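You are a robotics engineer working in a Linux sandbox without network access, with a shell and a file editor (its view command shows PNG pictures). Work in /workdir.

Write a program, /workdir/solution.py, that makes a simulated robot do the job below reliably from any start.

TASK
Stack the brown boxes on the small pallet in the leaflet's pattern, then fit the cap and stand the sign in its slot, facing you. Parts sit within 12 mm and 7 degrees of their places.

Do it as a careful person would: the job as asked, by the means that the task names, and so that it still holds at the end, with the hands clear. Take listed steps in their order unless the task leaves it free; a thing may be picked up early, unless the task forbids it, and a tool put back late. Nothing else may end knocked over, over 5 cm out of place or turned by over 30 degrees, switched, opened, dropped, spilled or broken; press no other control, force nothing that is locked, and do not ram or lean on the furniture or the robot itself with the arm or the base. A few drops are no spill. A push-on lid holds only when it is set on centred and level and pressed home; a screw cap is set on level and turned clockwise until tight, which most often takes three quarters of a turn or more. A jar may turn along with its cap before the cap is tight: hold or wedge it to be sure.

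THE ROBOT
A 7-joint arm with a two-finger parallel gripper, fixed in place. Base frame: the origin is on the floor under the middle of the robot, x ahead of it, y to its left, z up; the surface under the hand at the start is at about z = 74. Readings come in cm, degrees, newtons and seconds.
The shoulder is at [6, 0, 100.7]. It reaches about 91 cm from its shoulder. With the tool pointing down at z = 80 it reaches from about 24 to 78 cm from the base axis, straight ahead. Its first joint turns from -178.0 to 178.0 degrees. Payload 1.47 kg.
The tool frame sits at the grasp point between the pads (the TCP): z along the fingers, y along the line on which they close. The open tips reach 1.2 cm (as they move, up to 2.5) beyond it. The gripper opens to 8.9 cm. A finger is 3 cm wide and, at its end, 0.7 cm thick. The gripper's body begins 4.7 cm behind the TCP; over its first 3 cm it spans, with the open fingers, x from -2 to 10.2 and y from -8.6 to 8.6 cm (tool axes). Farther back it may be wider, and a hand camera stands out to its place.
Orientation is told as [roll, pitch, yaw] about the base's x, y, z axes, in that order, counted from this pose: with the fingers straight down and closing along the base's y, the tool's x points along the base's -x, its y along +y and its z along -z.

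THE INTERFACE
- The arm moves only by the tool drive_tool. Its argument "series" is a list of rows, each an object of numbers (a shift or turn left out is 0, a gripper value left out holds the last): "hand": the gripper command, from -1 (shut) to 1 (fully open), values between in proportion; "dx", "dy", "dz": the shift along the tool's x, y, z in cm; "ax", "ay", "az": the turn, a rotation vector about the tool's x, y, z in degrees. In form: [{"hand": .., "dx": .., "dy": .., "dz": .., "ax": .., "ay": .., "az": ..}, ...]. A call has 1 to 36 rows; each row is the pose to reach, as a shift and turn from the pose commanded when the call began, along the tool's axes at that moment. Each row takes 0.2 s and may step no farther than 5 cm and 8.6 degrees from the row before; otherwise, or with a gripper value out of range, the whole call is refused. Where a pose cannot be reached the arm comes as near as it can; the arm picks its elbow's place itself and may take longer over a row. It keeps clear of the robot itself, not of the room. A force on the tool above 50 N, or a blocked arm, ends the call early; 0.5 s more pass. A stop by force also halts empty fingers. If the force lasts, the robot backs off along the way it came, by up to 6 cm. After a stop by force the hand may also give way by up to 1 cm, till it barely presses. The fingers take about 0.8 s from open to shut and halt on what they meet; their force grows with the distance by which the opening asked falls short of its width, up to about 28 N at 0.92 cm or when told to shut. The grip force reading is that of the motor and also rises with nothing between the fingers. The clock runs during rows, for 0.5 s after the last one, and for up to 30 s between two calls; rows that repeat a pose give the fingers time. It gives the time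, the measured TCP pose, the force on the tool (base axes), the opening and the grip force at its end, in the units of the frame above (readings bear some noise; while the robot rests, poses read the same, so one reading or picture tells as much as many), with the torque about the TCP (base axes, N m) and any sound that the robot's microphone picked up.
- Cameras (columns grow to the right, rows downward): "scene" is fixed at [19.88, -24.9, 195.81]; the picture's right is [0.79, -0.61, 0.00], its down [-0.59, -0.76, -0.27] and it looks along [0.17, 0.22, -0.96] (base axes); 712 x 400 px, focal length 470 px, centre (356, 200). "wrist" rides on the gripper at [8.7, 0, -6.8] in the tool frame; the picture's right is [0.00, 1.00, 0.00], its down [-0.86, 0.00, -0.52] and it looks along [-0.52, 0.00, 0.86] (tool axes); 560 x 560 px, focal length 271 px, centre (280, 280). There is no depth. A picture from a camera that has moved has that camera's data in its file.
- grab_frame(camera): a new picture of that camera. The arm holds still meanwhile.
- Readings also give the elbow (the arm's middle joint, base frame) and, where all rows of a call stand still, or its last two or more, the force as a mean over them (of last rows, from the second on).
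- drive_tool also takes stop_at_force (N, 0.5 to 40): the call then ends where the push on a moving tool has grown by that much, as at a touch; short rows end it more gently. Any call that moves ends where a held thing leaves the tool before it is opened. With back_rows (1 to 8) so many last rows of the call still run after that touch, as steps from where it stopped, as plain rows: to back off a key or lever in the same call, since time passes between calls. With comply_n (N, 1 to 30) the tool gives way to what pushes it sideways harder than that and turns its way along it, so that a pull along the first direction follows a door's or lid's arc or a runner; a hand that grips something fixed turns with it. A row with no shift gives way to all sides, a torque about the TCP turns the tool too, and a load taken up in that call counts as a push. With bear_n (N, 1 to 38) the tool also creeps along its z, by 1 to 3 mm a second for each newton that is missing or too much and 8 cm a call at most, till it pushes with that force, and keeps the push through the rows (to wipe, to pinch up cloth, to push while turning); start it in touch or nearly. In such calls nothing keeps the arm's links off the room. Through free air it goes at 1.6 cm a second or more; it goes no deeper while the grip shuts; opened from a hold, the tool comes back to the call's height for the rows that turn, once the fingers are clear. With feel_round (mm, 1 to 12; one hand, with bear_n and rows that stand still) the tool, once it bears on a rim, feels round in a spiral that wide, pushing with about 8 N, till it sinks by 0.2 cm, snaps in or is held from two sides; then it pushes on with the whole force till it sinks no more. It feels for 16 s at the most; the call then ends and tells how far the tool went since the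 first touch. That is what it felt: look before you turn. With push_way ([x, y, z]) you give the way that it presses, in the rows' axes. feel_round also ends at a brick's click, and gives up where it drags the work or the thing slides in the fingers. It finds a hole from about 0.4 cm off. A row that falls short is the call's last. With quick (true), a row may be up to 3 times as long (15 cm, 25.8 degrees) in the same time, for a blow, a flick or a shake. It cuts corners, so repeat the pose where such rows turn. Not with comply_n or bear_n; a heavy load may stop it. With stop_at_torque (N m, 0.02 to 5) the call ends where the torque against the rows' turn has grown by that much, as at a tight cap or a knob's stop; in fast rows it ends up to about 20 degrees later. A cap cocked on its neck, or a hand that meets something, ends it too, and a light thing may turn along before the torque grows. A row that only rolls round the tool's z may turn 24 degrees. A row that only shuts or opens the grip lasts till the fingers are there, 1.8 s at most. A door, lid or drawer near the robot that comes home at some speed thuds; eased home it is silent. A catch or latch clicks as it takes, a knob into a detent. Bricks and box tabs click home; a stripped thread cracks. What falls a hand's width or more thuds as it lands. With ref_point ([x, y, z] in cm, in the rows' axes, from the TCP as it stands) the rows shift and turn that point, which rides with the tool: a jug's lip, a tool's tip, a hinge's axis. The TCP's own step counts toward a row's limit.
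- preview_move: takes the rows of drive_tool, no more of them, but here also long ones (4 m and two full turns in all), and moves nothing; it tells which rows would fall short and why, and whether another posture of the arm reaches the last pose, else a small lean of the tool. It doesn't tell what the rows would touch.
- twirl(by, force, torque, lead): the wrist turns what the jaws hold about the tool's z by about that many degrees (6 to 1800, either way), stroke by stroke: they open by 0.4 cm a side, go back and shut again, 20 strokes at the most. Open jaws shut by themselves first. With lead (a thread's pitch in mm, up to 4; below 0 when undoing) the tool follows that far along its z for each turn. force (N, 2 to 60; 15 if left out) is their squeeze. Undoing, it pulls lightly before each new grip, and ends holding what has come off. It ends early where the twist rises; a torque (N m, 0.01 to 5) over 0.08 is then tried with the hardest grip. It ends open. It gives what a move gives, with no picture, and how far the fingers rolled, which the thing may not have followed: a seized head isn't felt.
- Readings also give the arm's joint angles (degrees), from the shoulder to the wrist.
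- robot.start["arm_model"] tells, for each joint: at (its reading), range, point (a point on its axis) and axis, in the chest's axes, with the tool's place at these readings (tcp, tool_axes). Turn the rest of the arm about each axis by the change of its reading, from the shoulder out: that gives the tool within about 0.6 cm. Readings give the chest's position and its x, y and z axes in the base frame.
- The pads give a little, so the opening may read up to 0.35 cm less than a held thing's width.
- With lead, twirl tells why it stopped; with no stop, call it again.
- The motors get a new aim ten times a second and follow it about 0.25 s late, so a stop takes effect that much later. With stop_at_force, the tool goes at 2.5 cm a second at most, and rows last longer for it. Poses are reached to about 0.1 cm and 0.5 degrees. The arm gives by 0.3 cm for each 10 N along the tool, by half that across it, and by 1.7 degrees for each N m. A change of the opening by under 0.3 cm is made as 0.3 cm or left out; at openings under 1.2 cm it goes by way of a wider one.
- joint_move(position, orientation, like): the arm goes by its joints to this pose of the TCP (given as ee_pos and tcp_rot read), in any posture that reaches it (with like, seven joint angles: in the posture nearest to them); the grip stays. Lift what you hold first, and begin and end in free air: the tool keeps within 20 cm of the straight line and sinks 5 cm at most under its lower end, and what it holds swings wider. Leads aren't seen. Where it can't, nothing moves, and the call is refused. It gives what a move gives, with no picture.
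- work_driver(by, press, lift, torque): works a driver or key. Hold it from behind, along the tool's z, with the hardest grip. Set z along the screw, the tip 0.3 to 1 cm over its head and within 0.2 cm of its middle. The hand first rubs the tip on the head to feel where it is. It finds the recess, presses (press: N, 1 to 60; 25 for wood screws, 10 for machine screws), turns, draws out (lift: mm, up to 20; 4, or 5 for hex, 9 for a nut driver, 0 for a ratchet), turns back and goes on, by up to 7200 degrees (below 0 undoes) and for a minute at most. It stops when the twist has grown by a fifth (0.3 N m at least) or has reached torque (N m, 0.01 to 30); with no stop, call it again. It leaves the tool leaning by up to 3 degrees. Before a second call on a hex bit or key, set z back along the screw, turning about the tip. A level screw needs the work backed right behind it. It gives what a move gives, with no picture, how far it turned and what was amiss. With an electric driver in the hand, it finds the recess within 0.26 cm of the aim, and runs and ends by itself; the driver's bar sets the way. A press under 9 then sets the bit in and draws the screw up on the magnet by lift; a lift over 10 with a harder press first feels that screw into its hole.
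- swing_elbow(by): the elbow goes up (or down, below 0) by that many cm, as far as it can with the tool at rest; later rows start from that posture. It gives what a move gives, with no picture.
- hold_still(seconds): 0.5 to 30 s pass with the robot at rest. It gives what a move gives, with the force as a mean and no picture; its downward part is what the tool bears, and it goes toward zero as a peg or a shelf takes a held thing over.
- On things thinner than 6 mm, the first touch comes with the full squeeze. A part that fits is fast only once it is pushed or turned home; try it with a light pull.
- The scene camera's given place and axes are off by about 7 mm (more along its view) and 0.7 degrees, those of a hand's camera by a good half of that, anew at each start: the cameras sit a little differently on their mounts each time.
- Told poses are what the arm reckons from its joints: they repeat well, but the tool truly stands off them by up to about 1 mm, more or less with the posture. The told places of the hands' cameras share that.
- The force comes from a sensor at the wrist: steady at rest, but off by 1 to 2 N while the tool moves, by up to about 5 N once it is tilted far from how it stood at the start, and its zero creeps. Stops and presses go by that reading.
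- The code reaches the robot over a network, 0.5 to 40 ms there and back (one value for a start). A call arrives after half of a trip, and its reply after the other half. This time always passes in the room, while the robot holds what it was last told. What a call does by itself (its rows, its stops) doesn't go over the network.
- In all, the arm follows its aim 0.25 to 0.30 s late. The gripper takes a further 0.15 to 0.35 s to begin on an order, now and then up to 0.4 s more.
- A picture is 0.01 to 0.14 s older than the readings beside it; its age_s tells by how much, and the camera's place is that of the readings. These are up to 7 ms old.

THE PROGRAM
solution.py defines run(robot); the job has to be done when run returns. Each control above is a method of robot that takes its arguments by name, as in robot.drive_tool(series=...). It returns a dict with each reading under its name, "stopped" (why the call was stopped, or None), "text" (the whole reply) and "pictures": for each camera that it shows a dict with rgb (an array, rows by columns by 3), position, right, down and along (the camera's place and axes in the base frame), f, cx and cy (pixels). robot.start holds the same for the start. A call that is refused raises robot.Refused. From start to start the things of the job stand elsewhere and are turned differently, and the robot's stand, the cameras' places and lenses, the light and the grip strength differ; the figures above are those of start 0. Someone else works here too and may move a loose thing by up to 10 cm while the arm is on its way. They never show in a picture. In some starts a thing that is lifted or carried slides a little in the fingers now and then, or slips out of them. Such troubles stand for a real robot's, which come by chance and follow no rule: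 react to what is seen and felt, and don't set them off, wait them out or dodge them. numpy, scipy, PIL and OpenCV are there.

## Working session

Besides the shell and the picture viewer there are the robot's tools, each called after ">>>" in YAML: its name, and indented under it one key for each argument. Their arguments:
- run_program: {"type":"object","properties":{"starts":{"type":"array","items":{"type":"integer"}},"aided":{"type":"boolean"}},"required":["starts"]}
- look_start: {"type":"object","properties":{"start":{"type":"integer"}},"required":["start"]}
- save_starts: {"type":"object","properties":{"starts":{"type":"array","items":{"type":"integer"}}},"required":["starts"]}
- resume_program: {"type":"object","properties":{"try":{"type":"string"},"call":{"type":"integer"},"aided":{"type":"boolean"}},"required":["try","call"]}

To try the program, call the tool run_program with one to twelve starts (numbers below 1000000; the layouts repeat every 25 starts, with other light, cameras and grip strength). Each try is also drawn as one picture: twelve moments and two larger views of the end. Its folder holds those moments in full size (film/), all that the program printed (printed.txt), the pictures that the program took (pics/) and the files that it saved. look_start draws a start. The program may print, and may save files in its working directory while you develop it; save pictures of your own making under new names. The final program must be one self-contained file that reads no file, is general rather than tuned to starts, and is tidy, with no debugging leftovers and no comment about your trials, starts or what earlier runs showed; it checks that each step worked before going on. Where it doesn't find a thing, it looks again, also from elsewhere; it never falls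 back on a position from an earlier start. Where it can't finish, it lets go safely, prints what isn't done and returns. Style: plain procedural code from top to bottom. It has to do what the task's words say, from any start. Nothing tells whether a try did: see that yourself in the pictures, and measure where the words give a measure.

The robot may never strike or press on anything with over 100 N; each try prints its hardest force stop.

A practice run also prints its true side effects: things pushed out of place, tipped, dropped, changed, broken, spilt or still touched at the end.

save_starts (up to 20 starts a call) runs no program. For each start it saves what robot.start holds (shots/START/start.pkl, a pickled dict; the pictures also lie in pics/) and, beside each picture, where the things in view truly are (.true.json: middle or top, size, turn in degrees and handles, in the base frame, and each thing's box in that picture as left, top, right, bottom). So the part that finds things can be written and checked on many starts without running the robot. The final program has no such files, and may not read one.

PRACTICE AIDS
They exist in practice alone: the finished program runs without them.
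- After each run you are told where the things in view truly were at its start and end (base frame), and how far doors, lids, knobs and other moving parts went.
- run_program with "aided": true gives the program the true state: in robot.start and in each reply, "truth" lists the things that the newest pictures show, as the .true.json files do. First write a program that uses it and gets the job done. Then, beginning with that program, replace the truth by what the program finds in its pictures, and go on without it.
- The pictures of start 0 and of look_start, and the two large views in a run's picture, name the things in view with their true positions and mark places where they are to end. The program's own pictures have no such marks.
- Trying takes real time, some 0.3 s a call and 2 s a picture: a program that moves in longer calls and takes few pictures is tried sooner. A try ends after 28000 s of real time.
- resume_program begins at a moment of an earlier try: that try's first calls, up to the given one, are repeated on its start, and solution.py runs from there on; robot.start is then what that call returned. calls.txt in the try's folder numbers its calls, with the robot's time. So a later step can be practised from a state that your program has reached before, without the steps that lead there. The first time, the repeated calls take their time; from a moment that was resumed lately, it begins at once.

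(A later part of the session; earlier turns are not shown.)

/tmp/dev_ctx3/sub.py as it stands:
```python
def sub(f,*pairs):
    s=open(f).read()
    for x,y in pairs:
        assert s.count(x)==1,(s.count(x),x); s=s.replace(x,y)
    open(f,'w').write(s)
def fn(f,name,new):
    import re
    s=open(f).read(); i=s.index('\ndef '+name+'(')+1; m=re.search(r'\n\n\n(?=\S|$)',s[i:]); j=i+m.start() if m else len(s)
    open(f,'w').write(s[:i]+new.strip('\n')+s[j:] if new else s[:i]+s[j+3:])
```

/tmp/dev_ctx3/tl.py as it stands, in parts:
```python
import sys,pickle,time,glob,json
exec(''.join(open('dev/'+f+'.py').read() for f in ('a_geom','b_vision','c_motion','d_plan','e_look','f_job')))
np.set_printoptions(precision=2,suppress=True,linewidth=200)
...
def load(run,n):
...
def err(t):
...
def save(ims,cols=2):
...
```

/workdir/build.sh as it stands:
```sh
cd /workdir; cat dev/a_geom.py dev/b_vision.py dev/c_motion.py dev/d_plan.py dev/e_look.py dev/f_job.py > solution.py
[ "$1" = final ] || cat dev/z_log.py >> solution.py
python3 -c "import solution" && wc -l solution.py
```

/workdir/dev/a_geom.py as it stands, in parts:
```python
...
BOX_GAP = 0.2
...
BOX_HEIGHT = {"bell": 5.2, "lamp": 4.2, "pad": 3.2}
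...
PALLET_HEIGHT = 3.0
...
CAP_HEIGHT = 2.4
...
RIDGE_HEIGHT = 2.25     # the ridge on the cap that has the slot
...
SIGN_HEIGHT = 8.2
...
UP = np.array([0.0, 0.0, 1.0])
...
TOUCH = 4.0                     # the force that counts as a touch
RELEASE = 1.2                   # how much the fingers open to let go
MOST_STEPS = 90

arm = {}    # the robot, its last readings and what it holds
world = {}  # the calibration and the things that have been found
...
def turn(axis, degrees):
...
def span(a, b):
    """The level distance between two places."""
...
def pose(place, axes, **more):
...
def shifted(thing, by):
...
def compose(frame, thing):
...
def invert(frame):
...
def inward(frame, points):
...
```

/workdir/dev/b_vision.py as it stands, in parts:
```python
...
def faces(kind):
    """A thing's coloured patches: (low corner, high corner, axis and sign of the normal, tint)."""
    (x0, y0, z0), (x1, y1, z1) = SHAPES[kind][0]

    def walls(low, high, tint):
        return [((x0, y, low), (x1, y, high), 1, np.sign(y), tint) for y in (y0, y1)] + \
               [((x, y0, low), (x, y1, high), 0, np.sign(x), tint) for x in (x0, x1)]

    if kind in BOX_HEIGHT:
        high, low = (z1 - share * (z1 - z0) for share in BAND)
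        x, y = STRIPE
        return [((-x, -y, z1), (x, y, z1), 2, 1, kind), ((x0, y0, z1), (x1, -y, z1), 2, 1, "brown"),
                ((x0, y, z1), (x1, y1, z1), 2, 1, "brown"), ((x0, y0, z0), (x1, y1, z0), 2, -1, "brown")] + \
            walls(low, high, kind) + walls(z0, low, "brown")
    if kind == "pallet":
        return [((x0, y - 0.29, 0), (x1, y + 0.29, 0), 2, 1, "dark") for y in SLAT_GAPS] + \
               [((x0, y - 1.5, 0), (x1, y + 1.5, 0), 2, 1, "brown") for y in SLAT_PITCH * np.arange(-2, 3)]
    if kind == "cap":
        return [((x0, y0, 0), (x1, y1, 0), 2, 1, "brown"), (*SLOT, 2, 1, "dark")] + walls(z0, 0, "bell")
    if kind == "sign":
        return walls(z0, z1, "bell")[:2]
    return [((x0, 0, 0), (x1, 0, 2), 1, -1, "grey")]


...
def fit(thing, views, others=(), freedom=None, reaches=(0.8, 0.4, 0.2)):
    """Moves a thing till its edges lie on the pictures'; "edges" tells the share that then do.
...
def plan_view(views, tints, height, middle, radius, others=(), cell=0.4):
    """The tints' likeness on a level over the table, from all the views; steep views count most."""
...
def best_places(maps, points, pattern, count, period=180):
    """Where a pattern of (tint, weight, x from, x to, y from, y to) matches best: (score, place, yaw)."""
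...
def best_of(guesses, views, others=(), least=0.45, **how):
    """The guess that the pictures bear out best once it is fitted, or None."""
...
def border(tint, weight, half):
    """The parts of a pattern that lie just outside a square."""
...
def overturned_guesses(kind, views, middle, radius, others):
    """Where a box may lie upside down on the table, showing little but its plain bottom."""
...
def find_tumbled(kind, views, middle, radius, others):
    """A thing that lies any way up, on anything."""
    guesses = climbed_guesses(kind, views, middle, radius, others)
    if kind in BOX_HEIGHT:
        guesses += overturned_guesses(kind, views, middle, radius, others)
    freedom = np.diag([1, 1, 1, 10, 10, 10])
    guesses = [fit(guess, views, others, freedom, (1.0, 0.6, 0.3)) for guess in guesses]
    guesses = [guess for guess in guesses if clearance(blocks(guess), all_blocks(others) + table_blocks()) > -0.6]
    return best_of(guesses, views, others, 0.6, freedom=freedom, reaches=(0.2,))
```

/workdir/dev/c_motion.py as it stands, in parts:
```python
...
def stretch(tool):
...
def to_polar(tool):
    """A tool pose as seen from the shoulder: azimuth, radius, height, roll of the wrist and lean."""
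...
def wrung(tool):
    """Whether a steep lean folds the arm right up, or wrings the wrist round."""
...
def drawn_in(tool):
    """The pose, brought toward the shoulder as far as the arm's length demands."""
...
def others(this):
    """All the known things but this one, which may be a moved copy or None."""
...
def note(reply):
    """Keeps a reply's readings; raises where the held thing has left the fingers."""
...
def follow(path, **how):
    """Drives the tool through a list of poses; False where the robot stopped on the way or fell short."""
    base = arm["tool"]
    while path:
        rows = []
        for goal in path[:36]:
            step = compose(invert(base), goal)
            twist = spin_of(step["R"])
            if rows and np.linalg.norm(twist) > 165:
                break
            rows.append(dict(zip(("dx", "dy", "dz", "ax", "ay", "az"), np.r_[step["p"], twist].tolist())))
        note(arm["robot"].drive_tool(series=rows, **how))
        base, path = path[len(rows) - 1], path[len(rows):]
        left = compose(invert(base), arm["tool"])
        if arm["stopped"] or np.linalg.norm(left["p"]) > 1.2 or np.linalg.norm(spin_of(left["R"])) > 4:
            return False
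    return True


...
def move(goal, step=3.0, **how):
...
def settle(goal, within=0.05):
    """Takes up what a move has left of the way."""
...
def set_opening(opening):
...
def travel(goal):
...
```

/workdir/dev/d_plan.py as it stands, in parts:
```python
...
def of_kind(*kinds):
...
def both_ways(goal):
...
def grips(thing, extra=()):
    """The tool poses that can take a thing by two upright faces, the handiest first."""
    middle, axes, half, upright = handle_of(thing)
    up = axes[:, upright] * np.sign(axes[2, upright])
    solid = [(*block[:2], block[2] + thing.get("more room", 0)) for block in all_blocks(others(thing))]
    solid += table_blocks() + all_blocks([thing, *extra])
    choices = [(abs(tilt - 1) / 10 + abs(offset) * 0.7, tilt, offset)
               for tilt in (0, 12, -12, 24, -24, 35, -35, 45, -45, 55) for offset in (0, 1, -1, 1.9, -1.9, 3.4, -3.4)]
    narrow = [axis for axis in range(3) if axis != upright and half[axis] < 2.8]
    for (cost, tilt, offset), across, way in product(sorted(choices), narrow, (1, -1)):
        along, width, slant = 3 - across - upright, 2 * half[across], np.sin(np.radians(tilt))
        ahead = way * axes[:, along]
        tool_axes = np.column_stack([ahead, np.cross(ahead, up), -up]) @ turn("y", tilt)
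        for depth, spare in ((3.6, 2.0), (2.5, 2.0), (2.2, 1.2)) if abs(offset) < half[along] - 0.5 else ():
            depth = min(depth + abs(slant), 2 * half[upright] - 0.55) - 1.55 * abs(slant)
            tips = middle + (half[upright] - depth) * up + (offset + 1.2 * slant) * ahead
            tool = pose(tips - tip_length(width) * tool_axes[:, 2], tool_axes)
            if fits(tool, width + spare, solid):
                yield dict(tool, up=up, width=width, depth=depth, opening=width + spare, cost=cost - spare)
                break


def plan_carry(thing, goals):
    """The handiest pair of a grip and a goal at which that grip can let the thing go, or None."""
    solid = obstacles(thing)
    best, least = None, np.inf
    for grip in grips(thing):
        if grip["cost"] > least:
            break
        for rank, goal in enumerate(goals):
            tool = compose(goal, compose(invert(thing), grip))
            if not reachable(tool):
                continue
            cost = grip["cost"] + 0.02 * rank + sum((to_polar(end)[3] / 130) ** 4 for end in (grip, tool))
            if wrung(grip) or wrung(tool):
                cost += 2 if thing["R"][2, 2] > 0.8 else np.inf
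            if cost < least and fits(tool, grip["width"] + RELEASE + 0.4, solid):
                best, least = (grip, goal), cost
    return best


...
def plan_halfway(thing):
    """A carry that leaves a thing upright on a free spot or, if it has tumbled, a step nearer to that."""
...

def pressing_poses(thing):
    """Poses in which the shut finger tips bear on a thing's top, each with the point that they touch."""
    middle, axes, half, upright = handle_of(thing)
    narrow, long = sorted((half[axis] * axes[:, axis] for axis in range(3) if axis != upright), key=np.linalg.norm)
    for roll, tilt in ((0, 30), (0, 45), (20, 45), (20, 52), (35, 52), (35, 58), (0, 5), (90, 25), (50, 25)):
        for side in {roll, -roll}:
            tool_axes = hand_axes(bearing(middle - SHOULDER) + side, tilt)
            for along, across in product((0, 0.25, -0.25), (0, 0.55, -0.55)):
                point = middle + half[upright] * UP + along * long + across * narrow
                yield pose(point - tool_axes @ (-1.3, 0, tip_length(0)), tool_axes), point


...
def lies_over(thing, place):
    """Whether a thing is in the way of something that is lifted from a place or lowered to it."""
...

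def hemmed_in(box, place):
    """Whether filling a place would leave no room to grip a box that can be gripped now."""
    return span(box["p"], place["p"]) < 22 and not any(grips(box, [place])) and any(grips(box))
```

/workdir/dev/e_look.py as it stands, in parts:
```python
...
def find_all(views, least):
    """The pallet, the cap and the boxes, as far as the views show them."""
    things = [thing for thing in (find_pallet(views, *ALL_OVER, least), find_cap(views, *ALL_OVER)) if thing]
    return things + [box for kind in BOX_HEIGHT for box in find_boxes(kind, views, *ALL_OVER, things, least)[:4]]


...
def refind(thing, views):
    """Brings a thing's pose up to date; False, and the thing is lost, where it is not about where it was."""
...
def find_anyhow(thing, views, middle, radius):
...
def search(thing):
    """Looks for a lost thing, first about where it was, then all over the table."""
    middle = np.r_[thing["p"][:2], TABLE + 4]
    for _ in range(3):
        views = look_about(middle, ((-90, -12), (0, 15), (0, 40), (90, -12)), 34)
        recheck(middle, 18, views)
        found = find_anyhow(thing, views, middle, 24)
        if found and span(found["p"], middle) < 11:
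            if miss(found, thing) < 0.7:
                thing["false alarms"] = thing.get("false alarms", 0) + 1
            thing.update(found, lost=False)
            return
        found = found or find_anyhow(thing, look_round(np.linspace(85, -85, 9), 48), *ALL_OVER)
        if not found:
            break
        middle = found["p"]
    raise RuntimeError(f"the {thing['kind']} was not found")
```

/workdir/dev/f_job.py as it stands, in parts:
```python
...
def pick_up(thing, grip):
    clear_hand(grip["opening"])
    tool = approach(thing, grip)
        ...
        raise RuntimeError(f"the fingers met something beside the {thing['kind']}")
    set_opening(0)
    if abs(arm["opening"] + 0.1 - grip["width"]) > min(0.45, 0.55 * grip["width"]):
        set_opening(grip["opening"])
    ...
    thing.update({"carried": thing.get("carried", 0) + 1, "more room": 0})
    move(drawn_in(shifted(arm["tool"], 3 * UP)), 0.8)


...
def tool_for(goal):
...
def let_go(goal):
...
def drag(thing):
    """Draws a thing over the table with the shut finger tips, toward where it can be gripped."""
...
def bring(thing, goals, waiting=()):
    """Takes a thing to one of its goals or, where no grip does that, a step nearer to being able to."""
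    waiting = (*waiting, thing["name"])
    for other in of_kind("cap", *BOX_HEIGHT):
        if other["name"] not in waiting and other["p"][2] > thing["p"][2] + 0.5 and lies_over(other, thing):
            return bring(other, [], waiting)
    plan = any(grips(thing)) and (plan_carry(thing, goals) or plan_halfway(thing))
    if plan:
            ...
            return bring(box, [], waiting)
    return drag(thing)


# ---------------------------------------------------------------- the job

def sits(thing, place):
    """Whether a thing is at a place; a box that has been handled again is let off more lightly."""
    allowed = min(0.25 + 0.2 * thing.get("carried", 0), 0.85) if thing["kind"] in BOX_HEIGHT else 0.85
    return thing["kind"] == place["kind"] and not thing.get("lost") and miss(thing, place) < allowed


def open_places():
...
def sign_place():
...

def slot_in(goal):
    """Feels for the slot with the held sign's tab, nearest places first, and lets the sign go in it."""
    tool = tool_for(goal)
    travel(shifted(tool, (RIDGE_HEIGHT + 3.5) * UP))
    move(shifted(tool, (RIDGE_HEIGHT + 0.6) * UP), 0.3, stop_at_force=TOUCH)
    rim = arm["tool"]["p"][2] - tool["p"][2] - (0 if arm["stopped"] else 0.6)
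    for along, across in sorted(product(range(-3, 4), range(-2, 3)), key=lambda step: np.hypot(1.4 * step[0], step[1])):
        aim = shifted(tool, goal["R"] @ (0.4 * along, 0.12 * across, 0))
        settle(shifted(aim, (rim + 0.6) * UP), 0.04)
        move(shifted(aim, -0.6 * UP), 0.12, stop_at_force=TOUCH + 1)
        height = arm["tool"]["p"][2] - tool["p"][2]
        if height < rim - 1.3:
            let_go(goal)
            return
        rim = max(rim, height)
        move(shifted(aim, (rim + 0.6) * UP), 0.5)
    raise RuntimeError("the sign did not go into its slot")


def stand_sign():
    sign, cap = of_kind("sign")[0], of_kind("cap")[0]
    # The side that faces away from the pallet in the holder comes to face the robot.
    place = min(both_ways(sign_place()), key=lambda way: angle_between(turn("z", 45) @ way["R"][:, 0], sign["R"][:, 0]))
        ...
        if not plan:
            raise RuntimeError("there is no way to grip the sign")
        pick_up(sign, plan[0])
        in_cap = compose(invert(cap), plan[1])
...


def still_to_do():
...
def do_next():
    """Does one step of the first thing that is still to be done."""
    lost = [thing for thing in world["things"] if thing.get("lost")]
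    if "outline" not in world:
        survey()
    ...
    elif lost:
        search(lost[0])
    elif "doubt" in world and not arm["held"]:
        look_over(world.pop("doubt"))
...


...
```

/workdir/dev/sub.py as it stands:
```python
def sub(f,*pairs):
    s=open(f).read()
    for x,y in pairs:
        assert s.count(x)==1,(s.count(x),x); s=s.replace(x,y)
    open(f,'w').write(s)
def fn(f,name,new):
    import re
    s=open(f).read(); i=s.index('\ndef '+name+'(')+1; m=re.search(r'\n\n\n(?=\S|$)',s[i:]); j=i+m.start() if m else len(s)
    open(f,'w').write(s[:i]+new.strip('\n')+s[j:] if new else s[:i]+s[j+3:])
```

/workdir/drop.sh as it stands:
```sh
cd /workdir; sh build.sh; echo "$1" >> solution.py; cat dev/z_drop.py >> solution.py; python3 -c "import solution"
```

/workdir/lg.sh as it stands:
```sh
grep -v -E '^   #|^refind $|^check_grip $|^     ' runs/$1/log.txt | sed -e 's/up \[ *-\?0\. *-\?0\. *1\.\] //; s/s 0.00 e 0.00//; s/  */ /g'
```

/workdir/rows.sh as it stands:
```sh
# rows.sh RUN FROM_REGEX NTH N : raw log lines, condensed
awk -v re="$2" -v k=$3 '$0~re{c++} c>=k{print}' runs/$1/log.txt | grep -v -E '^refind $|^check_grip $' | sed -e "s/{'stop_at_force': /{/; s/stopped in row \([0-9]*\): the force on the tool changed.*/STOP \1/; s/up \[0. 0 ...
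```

View /workdir/pics/m.png

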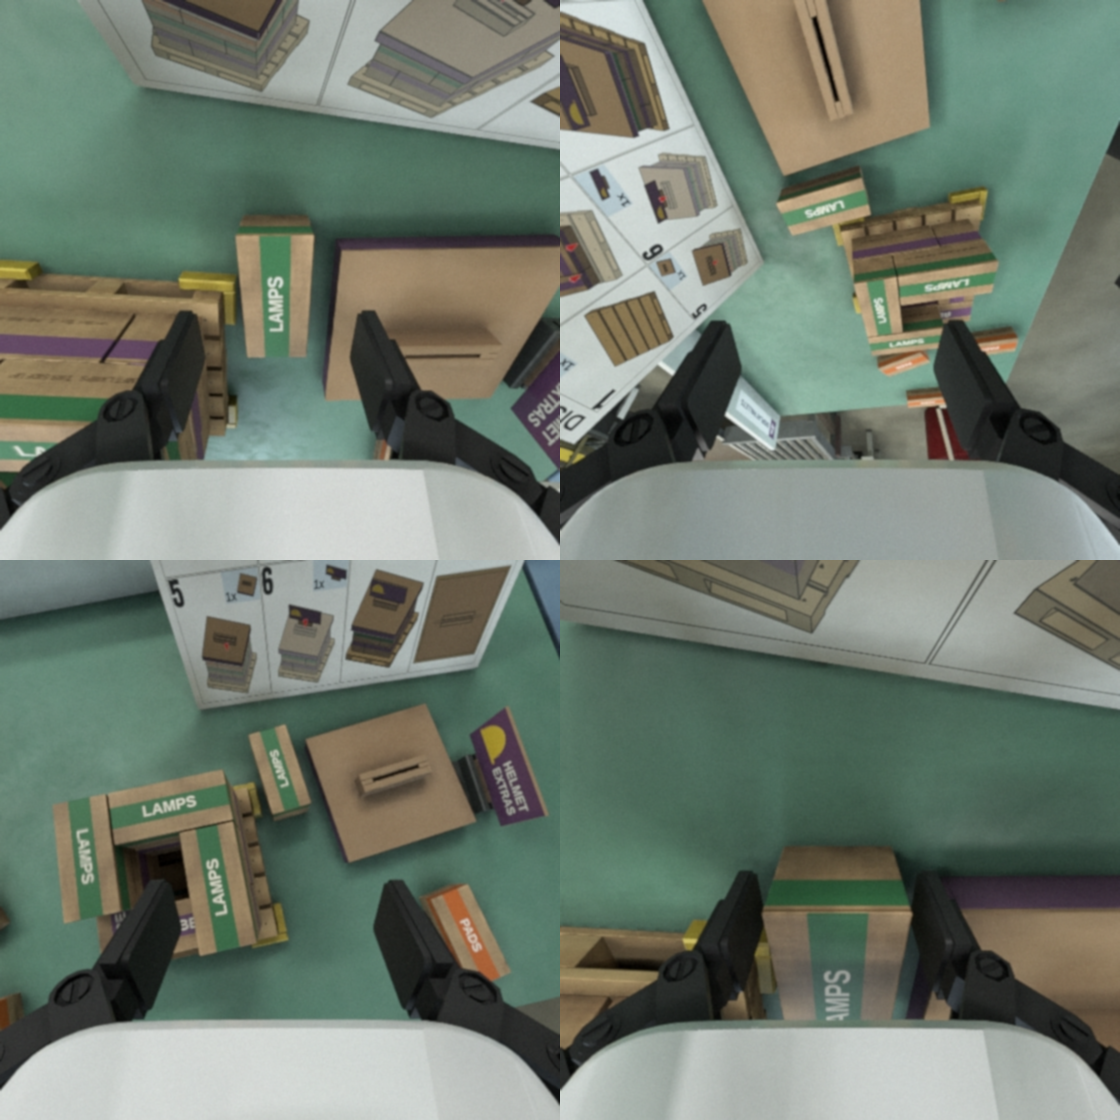

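```bash
cd /workdir && cat > e.py <<'E'
exec(open('dev/sub.py').read())
A,B,C,D,L,F=['dev/'+n+'.py' for n in ('a_geom','b_vision','c_motion','d_plan','e_look','f_job')]
fn(F,'slot_in','''
def slot_in(goal):
    """Feels for the slot with the held sign's tab, nearest places first, and lets the sign go in it."""
    tool = tool_for(goal)
    # The sign may have slid in the fingers, so the height of the rim is first felt beside the slot.
    aim = shifted(tool, 0.7 * goal["R"][:, 1])
    travel(shifted(aim, (RIDGE_HEIGHT + 3.5) * UP))
    if move(shifted(aim, 0.8 * UP), 0.15, stop_at_force=TOUCH):
        raise RuntimeError("the sign did not meet the rim of the slot")
    rim = arm["tool"]["p"][2] - tool["p"][2]
    for along, across in sorted(product(range(-3, 4), range(-2, 3)), key=lambda step: np.hypot(1.4 * step[0], step[1])):
        move(shifted(aim, (rim + 0.6) * UP), 0.5)
        aim = shifted(tool, goal["R"] @ (0.4 * along, 0.12 * across, 0))
        settle(shifted(aim, (rim + 0.6) * UP), 0.04)
        move(shifted(aim, -0.6 * UP), 0.12, stop_at_force=TOUCH + 1)
        height = arm["tool"]["p"][2] - tool["p"][2]
        if height < rim - 1.1:
            let_go(goal)
            return
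        rim = max(rim, height)
    raise RuntimeError("the sign did not go into its slot")
''')
sub(F,('''    for other in of_kind("cap", *BOX_HEIGHT):
        if other["name"] not in waiting and other["p"][2] > thing["p"][2] + 0.5 and lies_over(other, thing):
            return bring(other, [], waiting)
''','''    for cover in covers(thing):
        if cover["name"] not in waiting:
            return bring(cover, [], waiting)
'''),
('''        search(lost[0])
''','''        recover(lost[0])
'''),
('''    return drag(thing)

''','''    return drag(thing)


def recover(thing):
    """Finds a lost thing or, where it may be hidden, takes away what lies over its place."""
    if any(cover["kind"] == "cap" for cover in covers(thing)) or not search(thing):
        if not covers(thing):
            raise RuntimeError(f"the {thing['kind']} was not found")
        bring(covers(thing)[0], [])

'''),
('''    lost = [thing for thing in world["things"] if thing.get("lost")]
''','''    lost = sorted((thing for thing in world["things"] if thing.get("lost")), key=lambda thing: -thing["p"][2])
'''))
sub(D,('''def hemmed_in(''','''def covers(thing):
    """The boxes and the cap, as far as they are known to lie over a thing, the highest first."""
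    higher = [other for other in others(thing) if other["p"][2] > thing["p"][2] + 0.5]
    over = [other for other in higher if other["kind"] in ("cap", *BOX_HEIGHT) and lies_over(other, thing)]
    return sorted(over, key=lambda other: -other["p"][2])


def hemmed_in('''))
fn(L,'recheck','''
def recheck(middle, radius, views, sought=None):
    """Measures anew what stood uncovered about a place."""
    things = [thing for thing in of_kind("cap", *BOX_HEIGHT) if thing is not sought]
    for thing in things:
        covered = any(lies_over(other, thing) for other in things if other is not thing)
        if span(thing["p"], middle) < radius and not covered and not thing.get("lost"):
            refind(thing, views)
''')
sub(L,('recheck(middle, 18, views)','recheck(middle, 18, views, thing)'),
('''            thing.update(found, lost=False)
            return
''','''            thing.update(found, lost=False)
            return True
'''),('''    raise RuntimeError(f"the {thing['kind']} was not found")''','    return False'))
fn(B,'find_cap','''
def cap_guesses(views, middle, radius, height):
    pattern = [("brown", 1.0, -8.75, 8.75, -8.75, 8.75), ("dark", -1.0, -8, 8, -8, 8)] + border("brown", -0.7, 8.75)
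    places = best_places(*plan_view(views, ("brown", "dark"), height, middle, radius), pattern, 3, 90)
    return [pose(place, turn("z", yaw + quarter), kind="cap") for _, place, yaw in places for quarter in (0, 90)]


def find_cap(views, middle, radius, others=(), height=CAP_HEIGHT):
    return best_of(cap_guesses(views, middle, radius, height), views, others)
''')
sub(B,('''    if kind in BOX_HEIGHT:
        guesses += overturned_guesses(kind, views, middle, radius, others)
    freedom = np.diag([1, 1, 1, 10, 10, 10])
''','''    freedom = np.diag([1, 1, 1, 10, 10, 10])
    if kind in BOX_HEIGHT:
        guesses += overturned_guesses(kind, views, middle, radius, others)
    elif kind == "cap":
        guesses += [fit(guess, views, others, freedom, (2.0, 1.5)) for height in range(4, 19, 2)
                    for guess in cap_guesses(views, middle, radius, height)]
'''))
E
python3 e.py; sh build.sh; cat > t.py <<'E'
exec(open('dev/tl.py').read())
for r,n0 in (('020_start2',71),('020_start2',84),('020_start6',67)):
    vs=[load(r,n) for n in range(n0,n0+4)]; load(r,n0+4); cap=of_kind('cap')[0]; load(r,n0+3); cap=of_kind('cap')[0]
    recheck(cap['p'],18,vs,cap)
    t0=time.time(); f=find_anyhow(cap,vs,cap['p'],24); print([x['tilt'] for x in T if x['name']=='pallet cap'],f and (f['score'],f['R'][2],err(f)),time.time()-t0)
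    if f: cap.update(f,lost=False); print([(t['name'],[c['name'] for c in covers(t)]) for t in world['things'] if t.get('lost')], bool(plan_halfway(cap)))
E
python3 t.py
```

```text
1636 solution.py
[12] (0.9504124089067054, array([0.15, 0.14, 0.98]), array([0.12, 0.13, 0.05, 0.1 ])) 11.535403728485107
[(10, [1]), (11, [1]), (12, [1]), (13, [1])] True
[12] (0.9612716692954973, array([0.15, 0.14, 0.98]), array([0.13, 0.13, 0.06, 0.16])) 13.006492137908936
[(10, [1]), (11, [1]), (12, [1]), (13, [1])] True
[12] (0.9522833529707995, array([0.15, 0.13, 0.98]), array([-0.02, -0.07,  0.02,  0.5 ])) 11.749191999435425
[(10, [1]), (11, [1]), (12, [1]), (13, [1])] True
```

```bash
cd /workdir && cat >> dev/z_drop.py <<'E'
    if t['kind']=='sign' and t['carried']==1:
        d,a=_rng.choice([1.2,1.8]),_rng.choice([0,4,-7]); print('SLIDE',d,a)
        arm['grip']=compose(pose((0,0,-d),turn('y',a)),arm['grip'])
E
sh drop.sh 'DROPS=lambda:[1]; SHARES=[.8,.92,.5]; TILTS=[0]'
```

```text
1636 solution.py
```

>>> run_program:
  starts: [2,5,6,13]
  aided: true

```text
start 2: the program ran to its end; ended at 762 s after 400 calls; force stops 0; side effects: none; picture: runs/021_start2/film.png
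truly, at the start (base frame, cm): bell box middle [37.2, 3.2, 76.6], turned 11.0 degrees; bell box middle [50.9, 20.0, 76.6], turned -177.0 degrees; bell box middle [31.4, -31.1, 76.6], turned 60.0 degrees; bell box middle [35.3, 37.0, 76.6], turned 68.0 degrees; lamp box middle [65.8, 4.3, 76.1], turned -177.0 degrees; lamp box middle [36.5, 22.6, 76.1], turned -102.0 degrees; lamp box middle [32.9, -8.7, 76.1], turned -90.0 degrees; lamp box middle [41.3, -65.1, 76.1], turned -168.0 degrees; pad box middle [34.3, 11.0, 75.6], turned 3.0 degrees; pad box middle [50.8, 4.3, 75.6], turned 20.0 degrees; pad box middle [63.3, 25.5, 75.6], turned 105.0 degrees; pad box middle [35.8, -45.9, 75.6], turned -28.0 degrees; pallet cap middle [53.1, -41.8, 76.3], turned -95.0 degrees; header sign middle [54.0, -55.5, 78.5], turned 0.0 degrees; small pallet middle [50.0, -15.0, 75.5], turned -90.0 degrees
truly, at the end (base frame, cm): bell box middle [44.4, -17.7, 79.6], turned -90.0 degrees; bell box middle [47.5, -9.4, 79.6], turned 180.0 degrees; lamp box middle [47.5, -20.6, 84.3], turned 180.0 degrees; lamp box middle [44.4, -12.5, 84.3], turned -90.0 degrees; pallet cap middle [50.1, -15.0, 89.7], turned -90.0 degrees; header sign middle [50.3, -14.9, 94.0], turned -90.0 degrees; small pallet middle [50.0, -15.0, 75.5], turned -90.0 degrees
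DROP cap 0.92 0
Trouble: dropped
SLIDE 1.2 0
Done.
calls 400 pics 104 cpu 69

start 5: the program ran to its end; ended at 1647 s after 605 calls; force stops 0; side effects: none; picture: runs/021_start5/film.png
truly, at the start (base frame, cm): bell box middle [32.1, -12.1, 76.6], turned -59.0 degrees; bell box middle [55.6, 25.7, 76.6], turned 8.0 degrees; bell box middle [39.6, -33.6, 76.6], turned 12.0 degrees; bell box middle [36.6, 34.1, 76.6], turned -151.0 degrees; lamp box middle [44.2, 5.0, 76.1], turned -3.0 degrees; lamp box middle [62.0, 8.2, 76.1], turned -13.0 degrees; lamp box middle [31.5, 5.9, 76.1], turned 133.0 degrees; lamp box middle [36.8, -60.3, 76.1], turned 0.0 degrees; pad box middle [39.9, 19.7, 75.6], turned 40.0 degrees; pad box middle [52.1, 42.4, 75.6], turned 158.0 degrees; pad box middle [50.1, 33.4, 75.6], turned 5.0 degrees; pad box middle [35.1, -47.0, 75.6], turned 30.0 degrees; pallet cap middle [57.7, -39.5, 76.3], turned 86.0 degrees; header sign middle [54.0, -50.5, 78.5], turned 0.0 degrees; small pallet middle [50.0, -10.0, 75.5], turned -90.0 degrees
truly, at the end (base frame, cm): bell box middle [44.5, -12.6, 79.6], turned -90.0 degrees; bell box middle [52.7, -15.6, 79.6], turned 0.0 degrees; bell box middle [55.7, -7.5, 79.6], turned -90.0 degrees; bell box middle [47.6, -4.4, 79.6], turned -180.0 degrees; lamp box middle [47.4, -15.6, 84.3], turned 0.0 degrees; lamp box middle [55.6, -12.7, 84.3], turned -90.0 degrees; lamp box middle [44.4, -7.3, 84.3], turned -90.0 degrees; lamp box middle [52.6, -4.4, 84.3], turned 0.0 degrees; pad box middle [44.5, -12.7, 88.0], turned -90.0 degrees; pad box middle [52.7, -15.7, 88.0], turned 180.0 degrees; pad box middle [55.6, -7.5, 88.0], turned -90.0 degrees; pad box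 middle [47.5, -4.4, 88.0], turned 0.0 degrees; pallet cap middle [54.1, -38.3, 76.3], turned -94.0 degrees; header sign middle [54.0, -50.5, 78.5], turned 0.0 degrees
Trouble: the bell is not where it was
DROP cap 0.5 0
Trouble: dropped
Trouble: the cap was not found
Trouble: the cap was not found
Trouble: the cap was not found
Trouble: the cap was not found
Trouble: the cap was not found
Not done: fitting the cap, standing the sign
calls 605 pics 222 cpu 622

start 6: the program ran to its end; ended at 760 s after 386 calls; force stops 0; side effects: none; picture: runs/021_start6/film.png
truly, at the start (base frame, cm): bell box middle [44.4, 20.8, 76.6], turned 180.0 degrees; bell box middle [43.6, 48.6, 76.6], turned 3.0 degrees; bell box middle [40.5, -29.5, 76.6], turned 9.0 degrees; bell box middle [45.2, 31.8, 76.6], turned 17.0 degrees; lamp box middle [60.9, 10.5, 76.1], turned -21.0 degrees; lamp box middle [31.4, 32.6, 76.1], turned 13.0 degrees; lamp box middle [33.8, -21.4, 76.1], turned -9.0 degrees; lamp box middle [37.6, -54.3, 76.1], turned 50.0 degrees; pad box middle [35.0, 10.3, 75.6], turned 104.0 degrees; pad box middle [61.7, 26.6, 75.6], turned -56.0 degrees; pad box middle [70.9, 40.1, 75.6], turned -13.0 degrees; pad box middle [32.4, -40.7, 75.6], turned -68.0 degrees; pallet cap middle [57.3, -30.8, 76.3], turned -175.0 degrees; header sign middle [54.0, -45.5, 78.5], turned 0.0 degrees; small pallet middle [50.0, -5.0, 75.5], turned -90.0 degrees; leaflet middle [81.4, -20.4, 87.3], turned -94.0 degrees
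truly, at the end (base frame, cm): bell box middle [44.4, -7.6, 79.6], turned 90.0 degrees; bell box middle [47.5, 0.7, 79.6], turned 0.0 degrees; lamp box middle [44.4, -2.4, 84.3], turned -90.0 degrees; pallet cap middle [50.0, -5.0, 89.7], turned 90.0 degrees; header sign middle [50.0, -4.9, 94.0], turned -90.0 degrees; small pallet middle [50.0, -5.0, 75.5], turned -90.0 degrees
DROP cap 0.92 0
Trouble: dropped
SLIDE 1.8 4
Done.
calls 386 pics 100 cpu 68

start 13: the program ran to its end; ended at 924 s after 453 calls; force stops 0; side effects: none; picture: runs/021_start13/film.png
truly, at the start (base frame, cm): bell box middle [45.3, 22.6, 76.6], turned -161.0 degrees; bell box middle [67.2, 42.7, 76.6], turned 180.0 degrees; bell box middle [41.3, -19.5, 76.6], turned 9.0 degrees; bell box middle [46.7, 57.8, 76.6], turned 159.0 degrees; lamp box middle [38.2, 6.4, 76.1], turned -79.0 degrees; lamp box middle [41.9, 40.3, 76.1], turned 4.0 degrees; lamp box middle [41.1, -10.4, 76.1], turned -13.0 degrees; lamp box middle [44.6, -44.1, 76.1], turned -91.0 degrees; pad box middle [40.7, 31.1, 75.6], turned -2.0 degrees; pad box middle [70.3, 30.4, 75.6], turned 131.0 degrees; pad box middle [60.6, 54.4, 75.6], turned 67.0 degrees; pad box middle [38.9, -31.2, 75.6], turned -4.0 degrees; pallet cap middle [62.9, -20.8, 76.3], turned -82.0 degrees; header sign middle [59.0, -35.5, 78.5], turned 0.0 degrees; small pallet middle [55.0, 5.0, 75.5], turned -90.0 degrees
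truly, at the end (base frame, cm): bell box middle [57.7, -0.7, 79.6], turned 180.0 degrees; bell box middle [60.7, 7.7, 79.6], turned -90.0 degrees; pallet cap middle [55.2, 5.1, 89.7], turned 90.0 degrees; header sign middle [64.3, -16.8, 74.2], turned -32.0 degrees; leaflet middle [86.5, -11.8, 87.3], turned -91.0 degrees; small pallet middle [55.0, 5.0, 75.5], turned -90.0 degrees
Trouble: the pad slipped out of the fingers
DROP cap 0.92 0
Trouble: dropped
SLIDE 1.8 -7
Trouble: the sign slipped out of the fingers
Trouble: there is no way to grip the sign
Trouble: there is no way to grip the sign
Trouble: there is no way to grip the sign
Trouble: there is no way to grip the sign
Trouble: there is no way to grip the sign
Not done: standing the sign
calls 453 pics 133 cpu 97
```

```bash
cd /workdir; sh rows.sh 021_start13 '^pick_up sign' 1 26 | tail -17 | cut -c1-150; sh lg.sh 021_start13 | grep 'search -> sign'; python3 - <<'E'
import pickle
print([x for x in pickle.load(open('runs/021_start5/v222.pkl','rb'))['truth']+pickle.load(open('runs/021_start5/v218.pkl','rb'))['truth'] if 'cap' in x['name']][:1])
E
for r in runs/0{08,09,10,11,14,15,16,17,18,19,20,21}*; do awk -v r=$(basename $r) '/^pick_up/{n++; k=$2} /TROUBLE.*slipped/{printf "%s pick %d %s: %s\n", r,n,k,p} /^   #/{p=$0; sub(/F \[.*el [0-9]*/,"",p)}' $r/log.txt; done | sed 's/  */ /g' | cut -c1-150; ls -d runs/0{08,09,10,11,14,15,16,17,18,19,20,21}* | wc -l
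```

```text
 # 441 1 [59.06, -35.47, 81.49] [-0.2, -0.1, -180.0] F [0.4, 0.3, 0.4] w 0.4 [ -6 50 -40 80 34 62 -52] el 116 
 # 442 5 [59.02, -35.52, 84.54] [-0.2, -0.1, -180.0] F [0.5, 0.4, -0.2] w 0.4 [ -6 47 -41 79 32 66 -51] el 118 
 # 443 23 [62.24, -14.04, 100.85] [3.0, 1.6, 134.9] F [0.4, 0.7, -0.1] w 0.0 [ 28 31 -56 82 23 80 17] el 124 stopped in row 14: the held thing left th
TROUBLE the sign slipped out of the fingers
search sign14 [ 62.26 -13.88 103.76] -45.5 up [-0.09 -0.05 0.99] s 0.86 e 0.90
 # 444 1 [62.23, -14.03, 100.84] [3.0, 1.6, 134.9] F [0.3, 0.2, 0.1] w 8.87 [ 28 31 -56 82 22 80 17] el 124 
 # 445 16 [60.61, -20.87, 103.74] [0.1, -12.0, 76.3] F [0.4, 0.4, -0.4] w 8.87 [ 12 36 -60 72 41 95 61] el 123 
 # 446 pic 130
 # 447 20 [57.23, -12.62, 104.23] [0.0, 15.0, 166.2] F [0.7, 0.1, -0.1] w 8.87 [ 47 -4 -59 112 -5 56 3] el 130 
 # 448 pic 131
 # 449 10 [46.85, -10.15, 99.5] [0.1, 39.9, 166.1] F [0.6, 0.4, 0.4] w 8.87 [ 19 -38 -37 156 -54 23 39] el 126 
 # 450 pic 132
 # 451 25 [64.01, -6.88, 103.76] [0.0, -11.9, -103.7] F [0.3, 0.4, -0.1] w 8.87 [ 33 32 -52 74 13 85 -92] el 124 
 # 452 pic 133
search -> sign14 [ 66.47 -13.21 74.17] 147.8 up [-0. 1. 0.01] s 0.97 e 0.98 ERR [-0.01 0.12 -0.06] -0 tilt 90
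TROUBLE there is no way to grip the sign
TROUBLE there is no way to grip the sign
search -> sign14 [ 66.47 -13.21 74.17] 147.8 up [-0. 1. 0.01] s 0.97 e 0.98 ERR [-0.01 0.12 -0.06] -0 tilt 90
[{'name': 'pallet cap', 'centre': [54.1, -38.3, 76.3], 'size': [17.5, 17.5, 4.7], 'yaw': -94.0, 'tilt': 180, 'foot_top_z': [74.0, 78.7]}]
009_start0 pick 12 pad12: # 205 drive 4 t 368.6 [56.91, 33.86, 103.16] [0.2, 0.1, 141.5] F [0.0, -0.2, 0.4] w 0.0 [ 72 48 -74 65 46 96 50] 
011_start12 pick 9 pad11: # 166 drive 16 t 309.7 [57.15, 49.97, 93.88] [-0.3, 11.8, -119.0] stopped in row 4: the held thing left the tool; the comman
015_start19 pick 1 bell4: # 28 drive 25 t 80.6 [78.17, -3.24, 88.85] [0.0, 11.7, 144.2] stopped in row 4: the held thing left the tool; the commanded 
015_start23 pick 1 bell3: # 49 drive 26 t 174.1 [41.53, 53.25, 88.85] [-0.1, 0.0, 161.3] stopped in row 5: the held thing left the tool; the commanded
015_start23 pick 5 bell4: # 128 drive 12 t 348.4 [48.64, 8.19, 88.8] [0.3, -0.1, -170.7] stopped in row 8: the held thing left the tool; the commanded
016_start1 pick 1 bell5: # 28 drive 18 t 82.2 [48.48, 47.94, 88.96] [0.1, 0.0, -118.6] stopped in row 11: the held thing left the tool; the commanded 
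017_start24 pick 14 pad11: # 271 drive 19 t 529.2 [44.36, 23.91, 103.21] [-4.8, 12.6, 177.7] stopped in row 12: the held thing left the tool; the comm
019_start204 pick 4 bell2: # 82 drive 11 t 190.3 [40.19, 6.33, 88.82] [-0.2, 0.2, -164.5] stopped in row 4: the held thing left the tool; the commande
019_start207 pick 12 pad10: # 264 drive 16 t 518.6 [26.03, 47.05, 95.36] [0.0, 0.0, -133.6] stopped in row 9: the held thing left the tool; the comman
021_start13 pick 9 pad13: # 181 drive 5 t 359.4 [60.08, 53.27, 80.1] [-0.1, 11.7, -113.1] stopped in row 5: the held thing left the tool; the commande
021_start13 pick 19 sign14: # 443 drive 23 t 899.2 [62.24, -14.04, 100.85] [3.0, 1.6, 134.9] stopped in row 14: the held thing left the tool; the comm
74
```

```bash
cd /workdir && cp -r dev /tmp/dev_before_lean && cat dev/mkresume.py && cat > e.py <<'E'
exec(open('dev/sub.py').read())
A,B,C,D,L,F=['dev/'+n+'.py' for n in ('a_geom','b_vision','c_motion','d_plan','e_look','f_job')]
sub(A,('''MOST_STEPS = 90''','''LIGHT_SQUEEZE = 0.2             # how much less than its width the fingers close to on the sign's edges
SIGN_LEAN = 34.0                # how a fallen sign is leant on the stack, to be taken by its faces again
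MOST_STEPS = 90'''))
sub(D,('''    choices = [(abs(tilt - 1) / 10 + abs(offset) * 0.7, tilt, offset)
               for tilt in (0, 12, -12, 24, -24, 35, -35, 45, -45, 55) for offset in (0, 1, -1, 1.9, -1.9, 3.4, -3.4)]
''','''    tilts, offsets = (0, 12, -12, 24, -24, 35, -35, 45, -45, 55), (0, 1, -1, 1.9, -1.9, 3.4, -3.4, 4.95, -4.95)
    choices = [(abs(tilt - 1) / 10 + min(abs(offset) * 0.7, 3), tilt, offset) for tilt in tilts for offset in offsets]
'''),('half[axis] < 2.8','half[axis] < 3.1'),('abs(offset) < half[along] - 0.5','abs(offset) < 0.77 * half[along]'),
('2 * half[upright] - 0.55)','max(2 * half[upright] - 0.55, 0.4))'),
('''cost += 2 if thing["R"][2, 2] > 0.8 else np.inf''','''cost += 2 if thing["R"][2, 2] > 0.8 or thing["kind"] == "sign" else np.inf'''),
('''def pressing_poses(''','''def leaning_spots(sign, goals):
    """Where the sign can lean on the stack with an end out past a corner, to be carried on from there to a goal."""
    pallet, wall = of_kind("pallet")[0], 8.0 + BOX_GAP / 2
    height = SIGN_HEIGHT * np.cos(np.radians(SIGN_LEAN)) + 0.1 - PALLET_HEIGHT
    spots = []
    for quarter, end in product(range(4), (1, -1)):
        side = pose(pallet["p"], pallet["R"] @ turn("z", 90 * quarter))
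        spot = pose((end * (wall - 1.8), -wall - 0.35, height), turn("x", -SIGN_LEAN), aside=-2 * side["R"][:, 1])
        spots += both_ways(compose(side, {**sign, **spot}))
    return [spot for spot in spots if plan_carry(spot, goals)]


def pressing_poses('''))
sub(F,('''    set_opening(0)
    if abs(arm["opening"] + 0.1''','''    by_edges = thing["kind"] == "sign" and grip["width"] > 1
    set_opening(grip["width"] - LIGHT_SQUEEZE if by_edges else 0)
    if abs(arm["opening"] + 0.1'''),
('''    move(drawn_in(shifted(arm["tool"], 3 * UP)), 0.8)
''','''    off_its_prop = -4 * grip["up"] * (1, 1, 0) if thing["kind"] == "sign" and not by_edges else 0
    move(drawn_in(shifted(arm["tool"], 3 * UP + off_its_prop)), 0.8)
'''),
('''            raise RuntimeError("there is no way to grip the sign")
''','''            bring(sign, leaning_spots(sign, both_ways(place)))
            return
'''))
E
python3 e.py; sh build.sh; cat > t.py <<'E'
exec(open('dev/tl.py').read())
for r,n0 in (('021_start13',130),('020_start11',77),('020_start5',77)):
    vs=[load(r,n) for n in range(n0,n0+4)]; s=of_kind('sign')[0]
    s.update(find_anyhow(s,vs,s['p'],24),lost=False); t0=time.time()
    sp=leaning_spots(s,both_ways(sign_place())); p=plan_carry(s,sp); print(r,s['p'],len(sp),bool(p),round(time.time()-t0))
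    if p:
        t=compose(p[1],compose(invert(s),p[0])); q=plan_carry(p[1],both_ways(sign_place()))
        print(' ',inward(s,p[0]['p']),to_polar(p[0]),inward(world['things'][0],p[1]['p']),'\n ',to_polar(t),wrung(t),round(stretch(t)),'\n ',inward(p[1],q[0]['p']),to_polar(q[0]),wrung(q[0]))
E
python3 t.py
```

```text
# usage: mkresume.py RUN PIC BODY.py : builds solution.py that resumes with the state saved at that picture; BODY defines body()
import sys,pickle,base64,re,os
run,pic,body=sys.argv[1],int(sys.argv[2]),sys.argv[3]
if pic<0: pic+=1+len([f for f in os.listdir('runs/'+run) if f.endswith('.pkl')])
d=pickle.load(open(f'runs/{run}/v{pic:03d}.pkl','rb')); b=base64.b64encode(pickle.dumps((d['world'],d['arm'])))
os.system('sh build.sh >/dev/null')
open('solution.py','a').write('\n'+open(body).read()+f'''
def _run(robot):
    import base64
    w,a=_pk.loads(base64.b64decode({b!r})); world.update(w); arm.update(a,robot=robot)
    body()
''')
print('resume at call',re.search(r'# (\d+) pic %d\n'%pic,open(f'runs/{run}/log.txt').read())[1])
1653 solution.py
021_start13 [ 66.47 -13.21  74.17] 12 True 4
  [ 4.95  1.88 -3.  ] [-13.49  56.22  76.01 -18.69   0.3   -0.31   0.  ] [-6.3  -8.45  3.9 ] 
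  [  23.65   40.68   79.46 -113.57  -22.39  -51.33    0.  ] True 20 
  [ 5.46 -0.   -1.13] [ 22.89  43.28  79.96  74.63 -11.04  39.24   0.  ] False
020_start11 [66.52 12.46 74.22] 12 True 4
  [ 4.95  1.88 -3.  ] [14.46 66.65 76.1   0.4  -0.24 -0.04  0.  ] [-6.3  -8.45  3.9 ] 
  [ 45.63  39.17  79.46  89.4   -0.58 -56.     0.  ] True 20 
  [ 5.46 -0.   -1.13] [ 46.3   41.78  79.96  96.18 -24.69  32.44   0.  ] False
020_start5 [ 62.21 -28.22  74.18] 12 True 4
  [-4.95 -1.88 -3.  ] [ -22.12   65.25   76.58 -145.05    8.38    5.7    -0.  ] [ 8.45 -6.3   3.9 ] 
  [-33.36  39.33  79.46  33.39  46.76  30.82  -0.  ] False 48 
  [-5.21  0.    0.02] [ -29.42   37.41   80.91 -146.87  -22.89  -27.54    0.  ] True
```

```bash
cd /workdir && cat > body.py <<'E'
def body():
    note(arm['robot'].hold_still(seconds=0.5))
    for i in range(9):
        if not still_to_do(): break
        try: do_next()
        except (RuntimeError, arm['robot'].Refused) as e: print('T',e)
    print(still_to_do())
E
python3 dev/mkresume.py 021_start13 130 body.py
```

```text
resume at call 446
```

>>> resume_program:
  try: "021_start13"
  call: 446
  aided: true

```text
start 13: the program ran to its end; ended at 1070 s after 70 calls; force stops 0; side effects: show sign is still touched; picture: runs/022_start13/film.png
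truly, at the start (base frame, cm): bell box middle [45.3, 22.6, 76.6], turned -161.0 degrees; bell box middle [67.2, 42.7, 76.6], turned 180.0 degrees; bell box middle [41.3, -19.5, 76.6], turned 9.0 degrees; bell box middle [46.7, 57.8, 76.6], turned 159.0 degrees; lamp box middle [38.2, 6.4, 76.1], turned -79.0 degrees; lamp box middle [41.9, 40.3, 76.1], turned 4.0 degrees; lamp box middle [41.1, -10.4, 76.1], turned -13.0 degrees; lamp box middle [44.6, -44.1, 76.1], turned -91.0 degrees; pad box middle [40.7, 31.1, 75.6], turned -2.0 degrees; pad box middle [70.3, 30.4, 75.6], turned 131.0 degrees; pad box middle [60.6, 54.4, 75.6], turned 67.0 degrees; pad box middle [38.9, -31.2, 75.6], turned -4.0 degrees; pallet cap middle [62.9, -20.8, 76.3], turned -82.0 degrees; header sign middle [59.0, -35.5, 78.5], turned 0.0 degrees; small pallet middle [55.0, 5.0, 75.5], turned -90.0 degrees
truly, at the end (base frame, cm): bell box middle [49.5, 2.5, 79.6], turned 90.0 degrees; lamp box middle [49.5, 7.6, 84.3], turned 90.0 degrees; pallet cap middle [55.2, 5.1, 89.7], turned 90.0 degrees; header sign middle [54.5, 5.0, 97.7], turned -90.0 degrees; small pallet middle [55.0, 5.0, 75.5], turned -90.0 degrees; leaflet middle [86.5, -11.8, 87.3], turned -91.0 degrees
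T the sign did not come to rest at its place
T the sign did not meet the rim of the slot
T the sign did not meet the rim of the slot
T the sign did not meet the rim of the slot
T the sign did not meet the rim of the slot
T the sign did not meet the rim of the slot
T the sign did not meet the rim of the slot
['standing the sign']
calls 70 pics 20 cpu 13
```

```bash
cd /workdir && sh rows.sh 022_start13 '^pick_up sign' 1 30 | tail -23 | cut -c1-140; cat > t.py <<'E'
exec(open('dev/tl.py').read())
save([cv2.resize((load('022_start13',n)['rgb']-8).clip(0,255).astype(np.uint8),(380,380)) for n in (7,8,10)],3)
E
python3 t.py
```

```text
 # 19 10 [60.64, -13.12, 83.08] [-0.7, -0.1, 147.9] F [0.3, 0.7, -0.2] w 7.99 [ -5 27 -9 105 7 49 14] el 125 
 # 20 16 {4.0} [60.67, -13.17, 75.96] [-0.3, 0.2, 147.8] F [0.6, 0.6, -0.1] w 7.99 [ -6 34 -8 106 8 40 13] el 122 
 # 21 1 [60.67, -13.22, 76.08] [-0.1, 0.2, 147.9] F [-0.3, -0.9, 2.4] w 6.05 [ -6 34 -9 106 8 40 13] el 122 
 # 22 5 [60.69, -13.12, 79.0] [-0.3, 0.1, 147.8] F [0.4, 0.5, -0.5] w 6.05 [ -5 31 -9 106 7 43 14] el 123 
set_down sign14 [46.51 11.37 80.9 ] 90.1 up [-0. 0.56 0.83] s 0.97 e 0.98
 # 23 35 [42.9, 16.26, 93.2] [-56.1, 0.1, 90.2] F [0.7, 0.5, -0.1] w 5.99 [-34 -51 58 170 -47 -20 176] el 121 
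 # 24 pic 7
check_grip -> [0. 0. 0.] [0. 0. 0.] ERR [-1.67 0.13 -2.45] -1 tilt 34
 # 25 4 [42.9, 16.26, 93.12] [-56.2, 0.1, 90.2] F [0.5, 0.3, -0.1] w 5.99 [-34 -52 59 170 -47 -20 176] el 121 
 # 26 23 {4.0} [42.91, 16.25, 93.04] [-56.2, 0.1, 90.2] F [0.9, 0.1, -0.5] w 5.99 [-35 -52 59 170 -47 -20 176] el 121 
 # 27 5 [42.91, 16.26, 93.05] [-56.2, 0.1, 90.2] F [0.8, 0.2, -0.7] w 5.99 [-35 -52 59 170 -47 -20 176] el 121 
 # 28 pic 8
check_grip -> [0. 0. 0.] [0. 0. 0.] ERR [-1.67 0.12 -2.51] -1 tilt 34
 # 29 4 [42.91, 16.26, 93.05] [-56.2, 0.1, 90.2] F [0.7, 0.2, -0.5] w 5.99 [-35 -52 59 170 -47 -20 176] el 121 
 # 30 23 {4.0} [42.91, 16.26, 93.05] [-56.2, 0.1, 90.2] F [0.9, 0.4, -0.7] w 5.99 [-35 -52 59 170 -47 -20 176] el 121 
 # 31 5 [42.91, 16.26, 93.05] [-56.2, 0.1, 90.2] F [0.7, 0.2, -0.5] w 5.99 [-35 -52 59 170 -47 -20 176] el 121 
TROUBLE the sign did not come to rest at its place
 # 32 18 [49.45, 12.82, 109.78] [-76.7, -1.1, 90.7] F [0.6, 0.4, -0.3] w 5.99 [-41 -52 48 163 -30 -30 152] el 121 
untwist 
 # 33 2 [49.42, 12.88, 110.82] [-76.8, -1.1, 90.7] F [0.4, 0.2, -0.9] w 5.99 [-39 -52 45 162 -31 -27 151] el 122 
 # 34 joint 0 [52.03, 13.71, 111.71] [-0.2, 9.8, -163.5] F [0.4, 0.5, -0.5] w 5.99 [ 12 -7 4 103 1 74 0] el 130 
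 # 35 32 [53.2, 10.01, 106.8] [-90.2, 0.1, 89.8] F [0.9, 0.0, -0.2] w 5.99 [-79 -16 101 160 24 -68 98] el 128 
 # 36 pic 9
```

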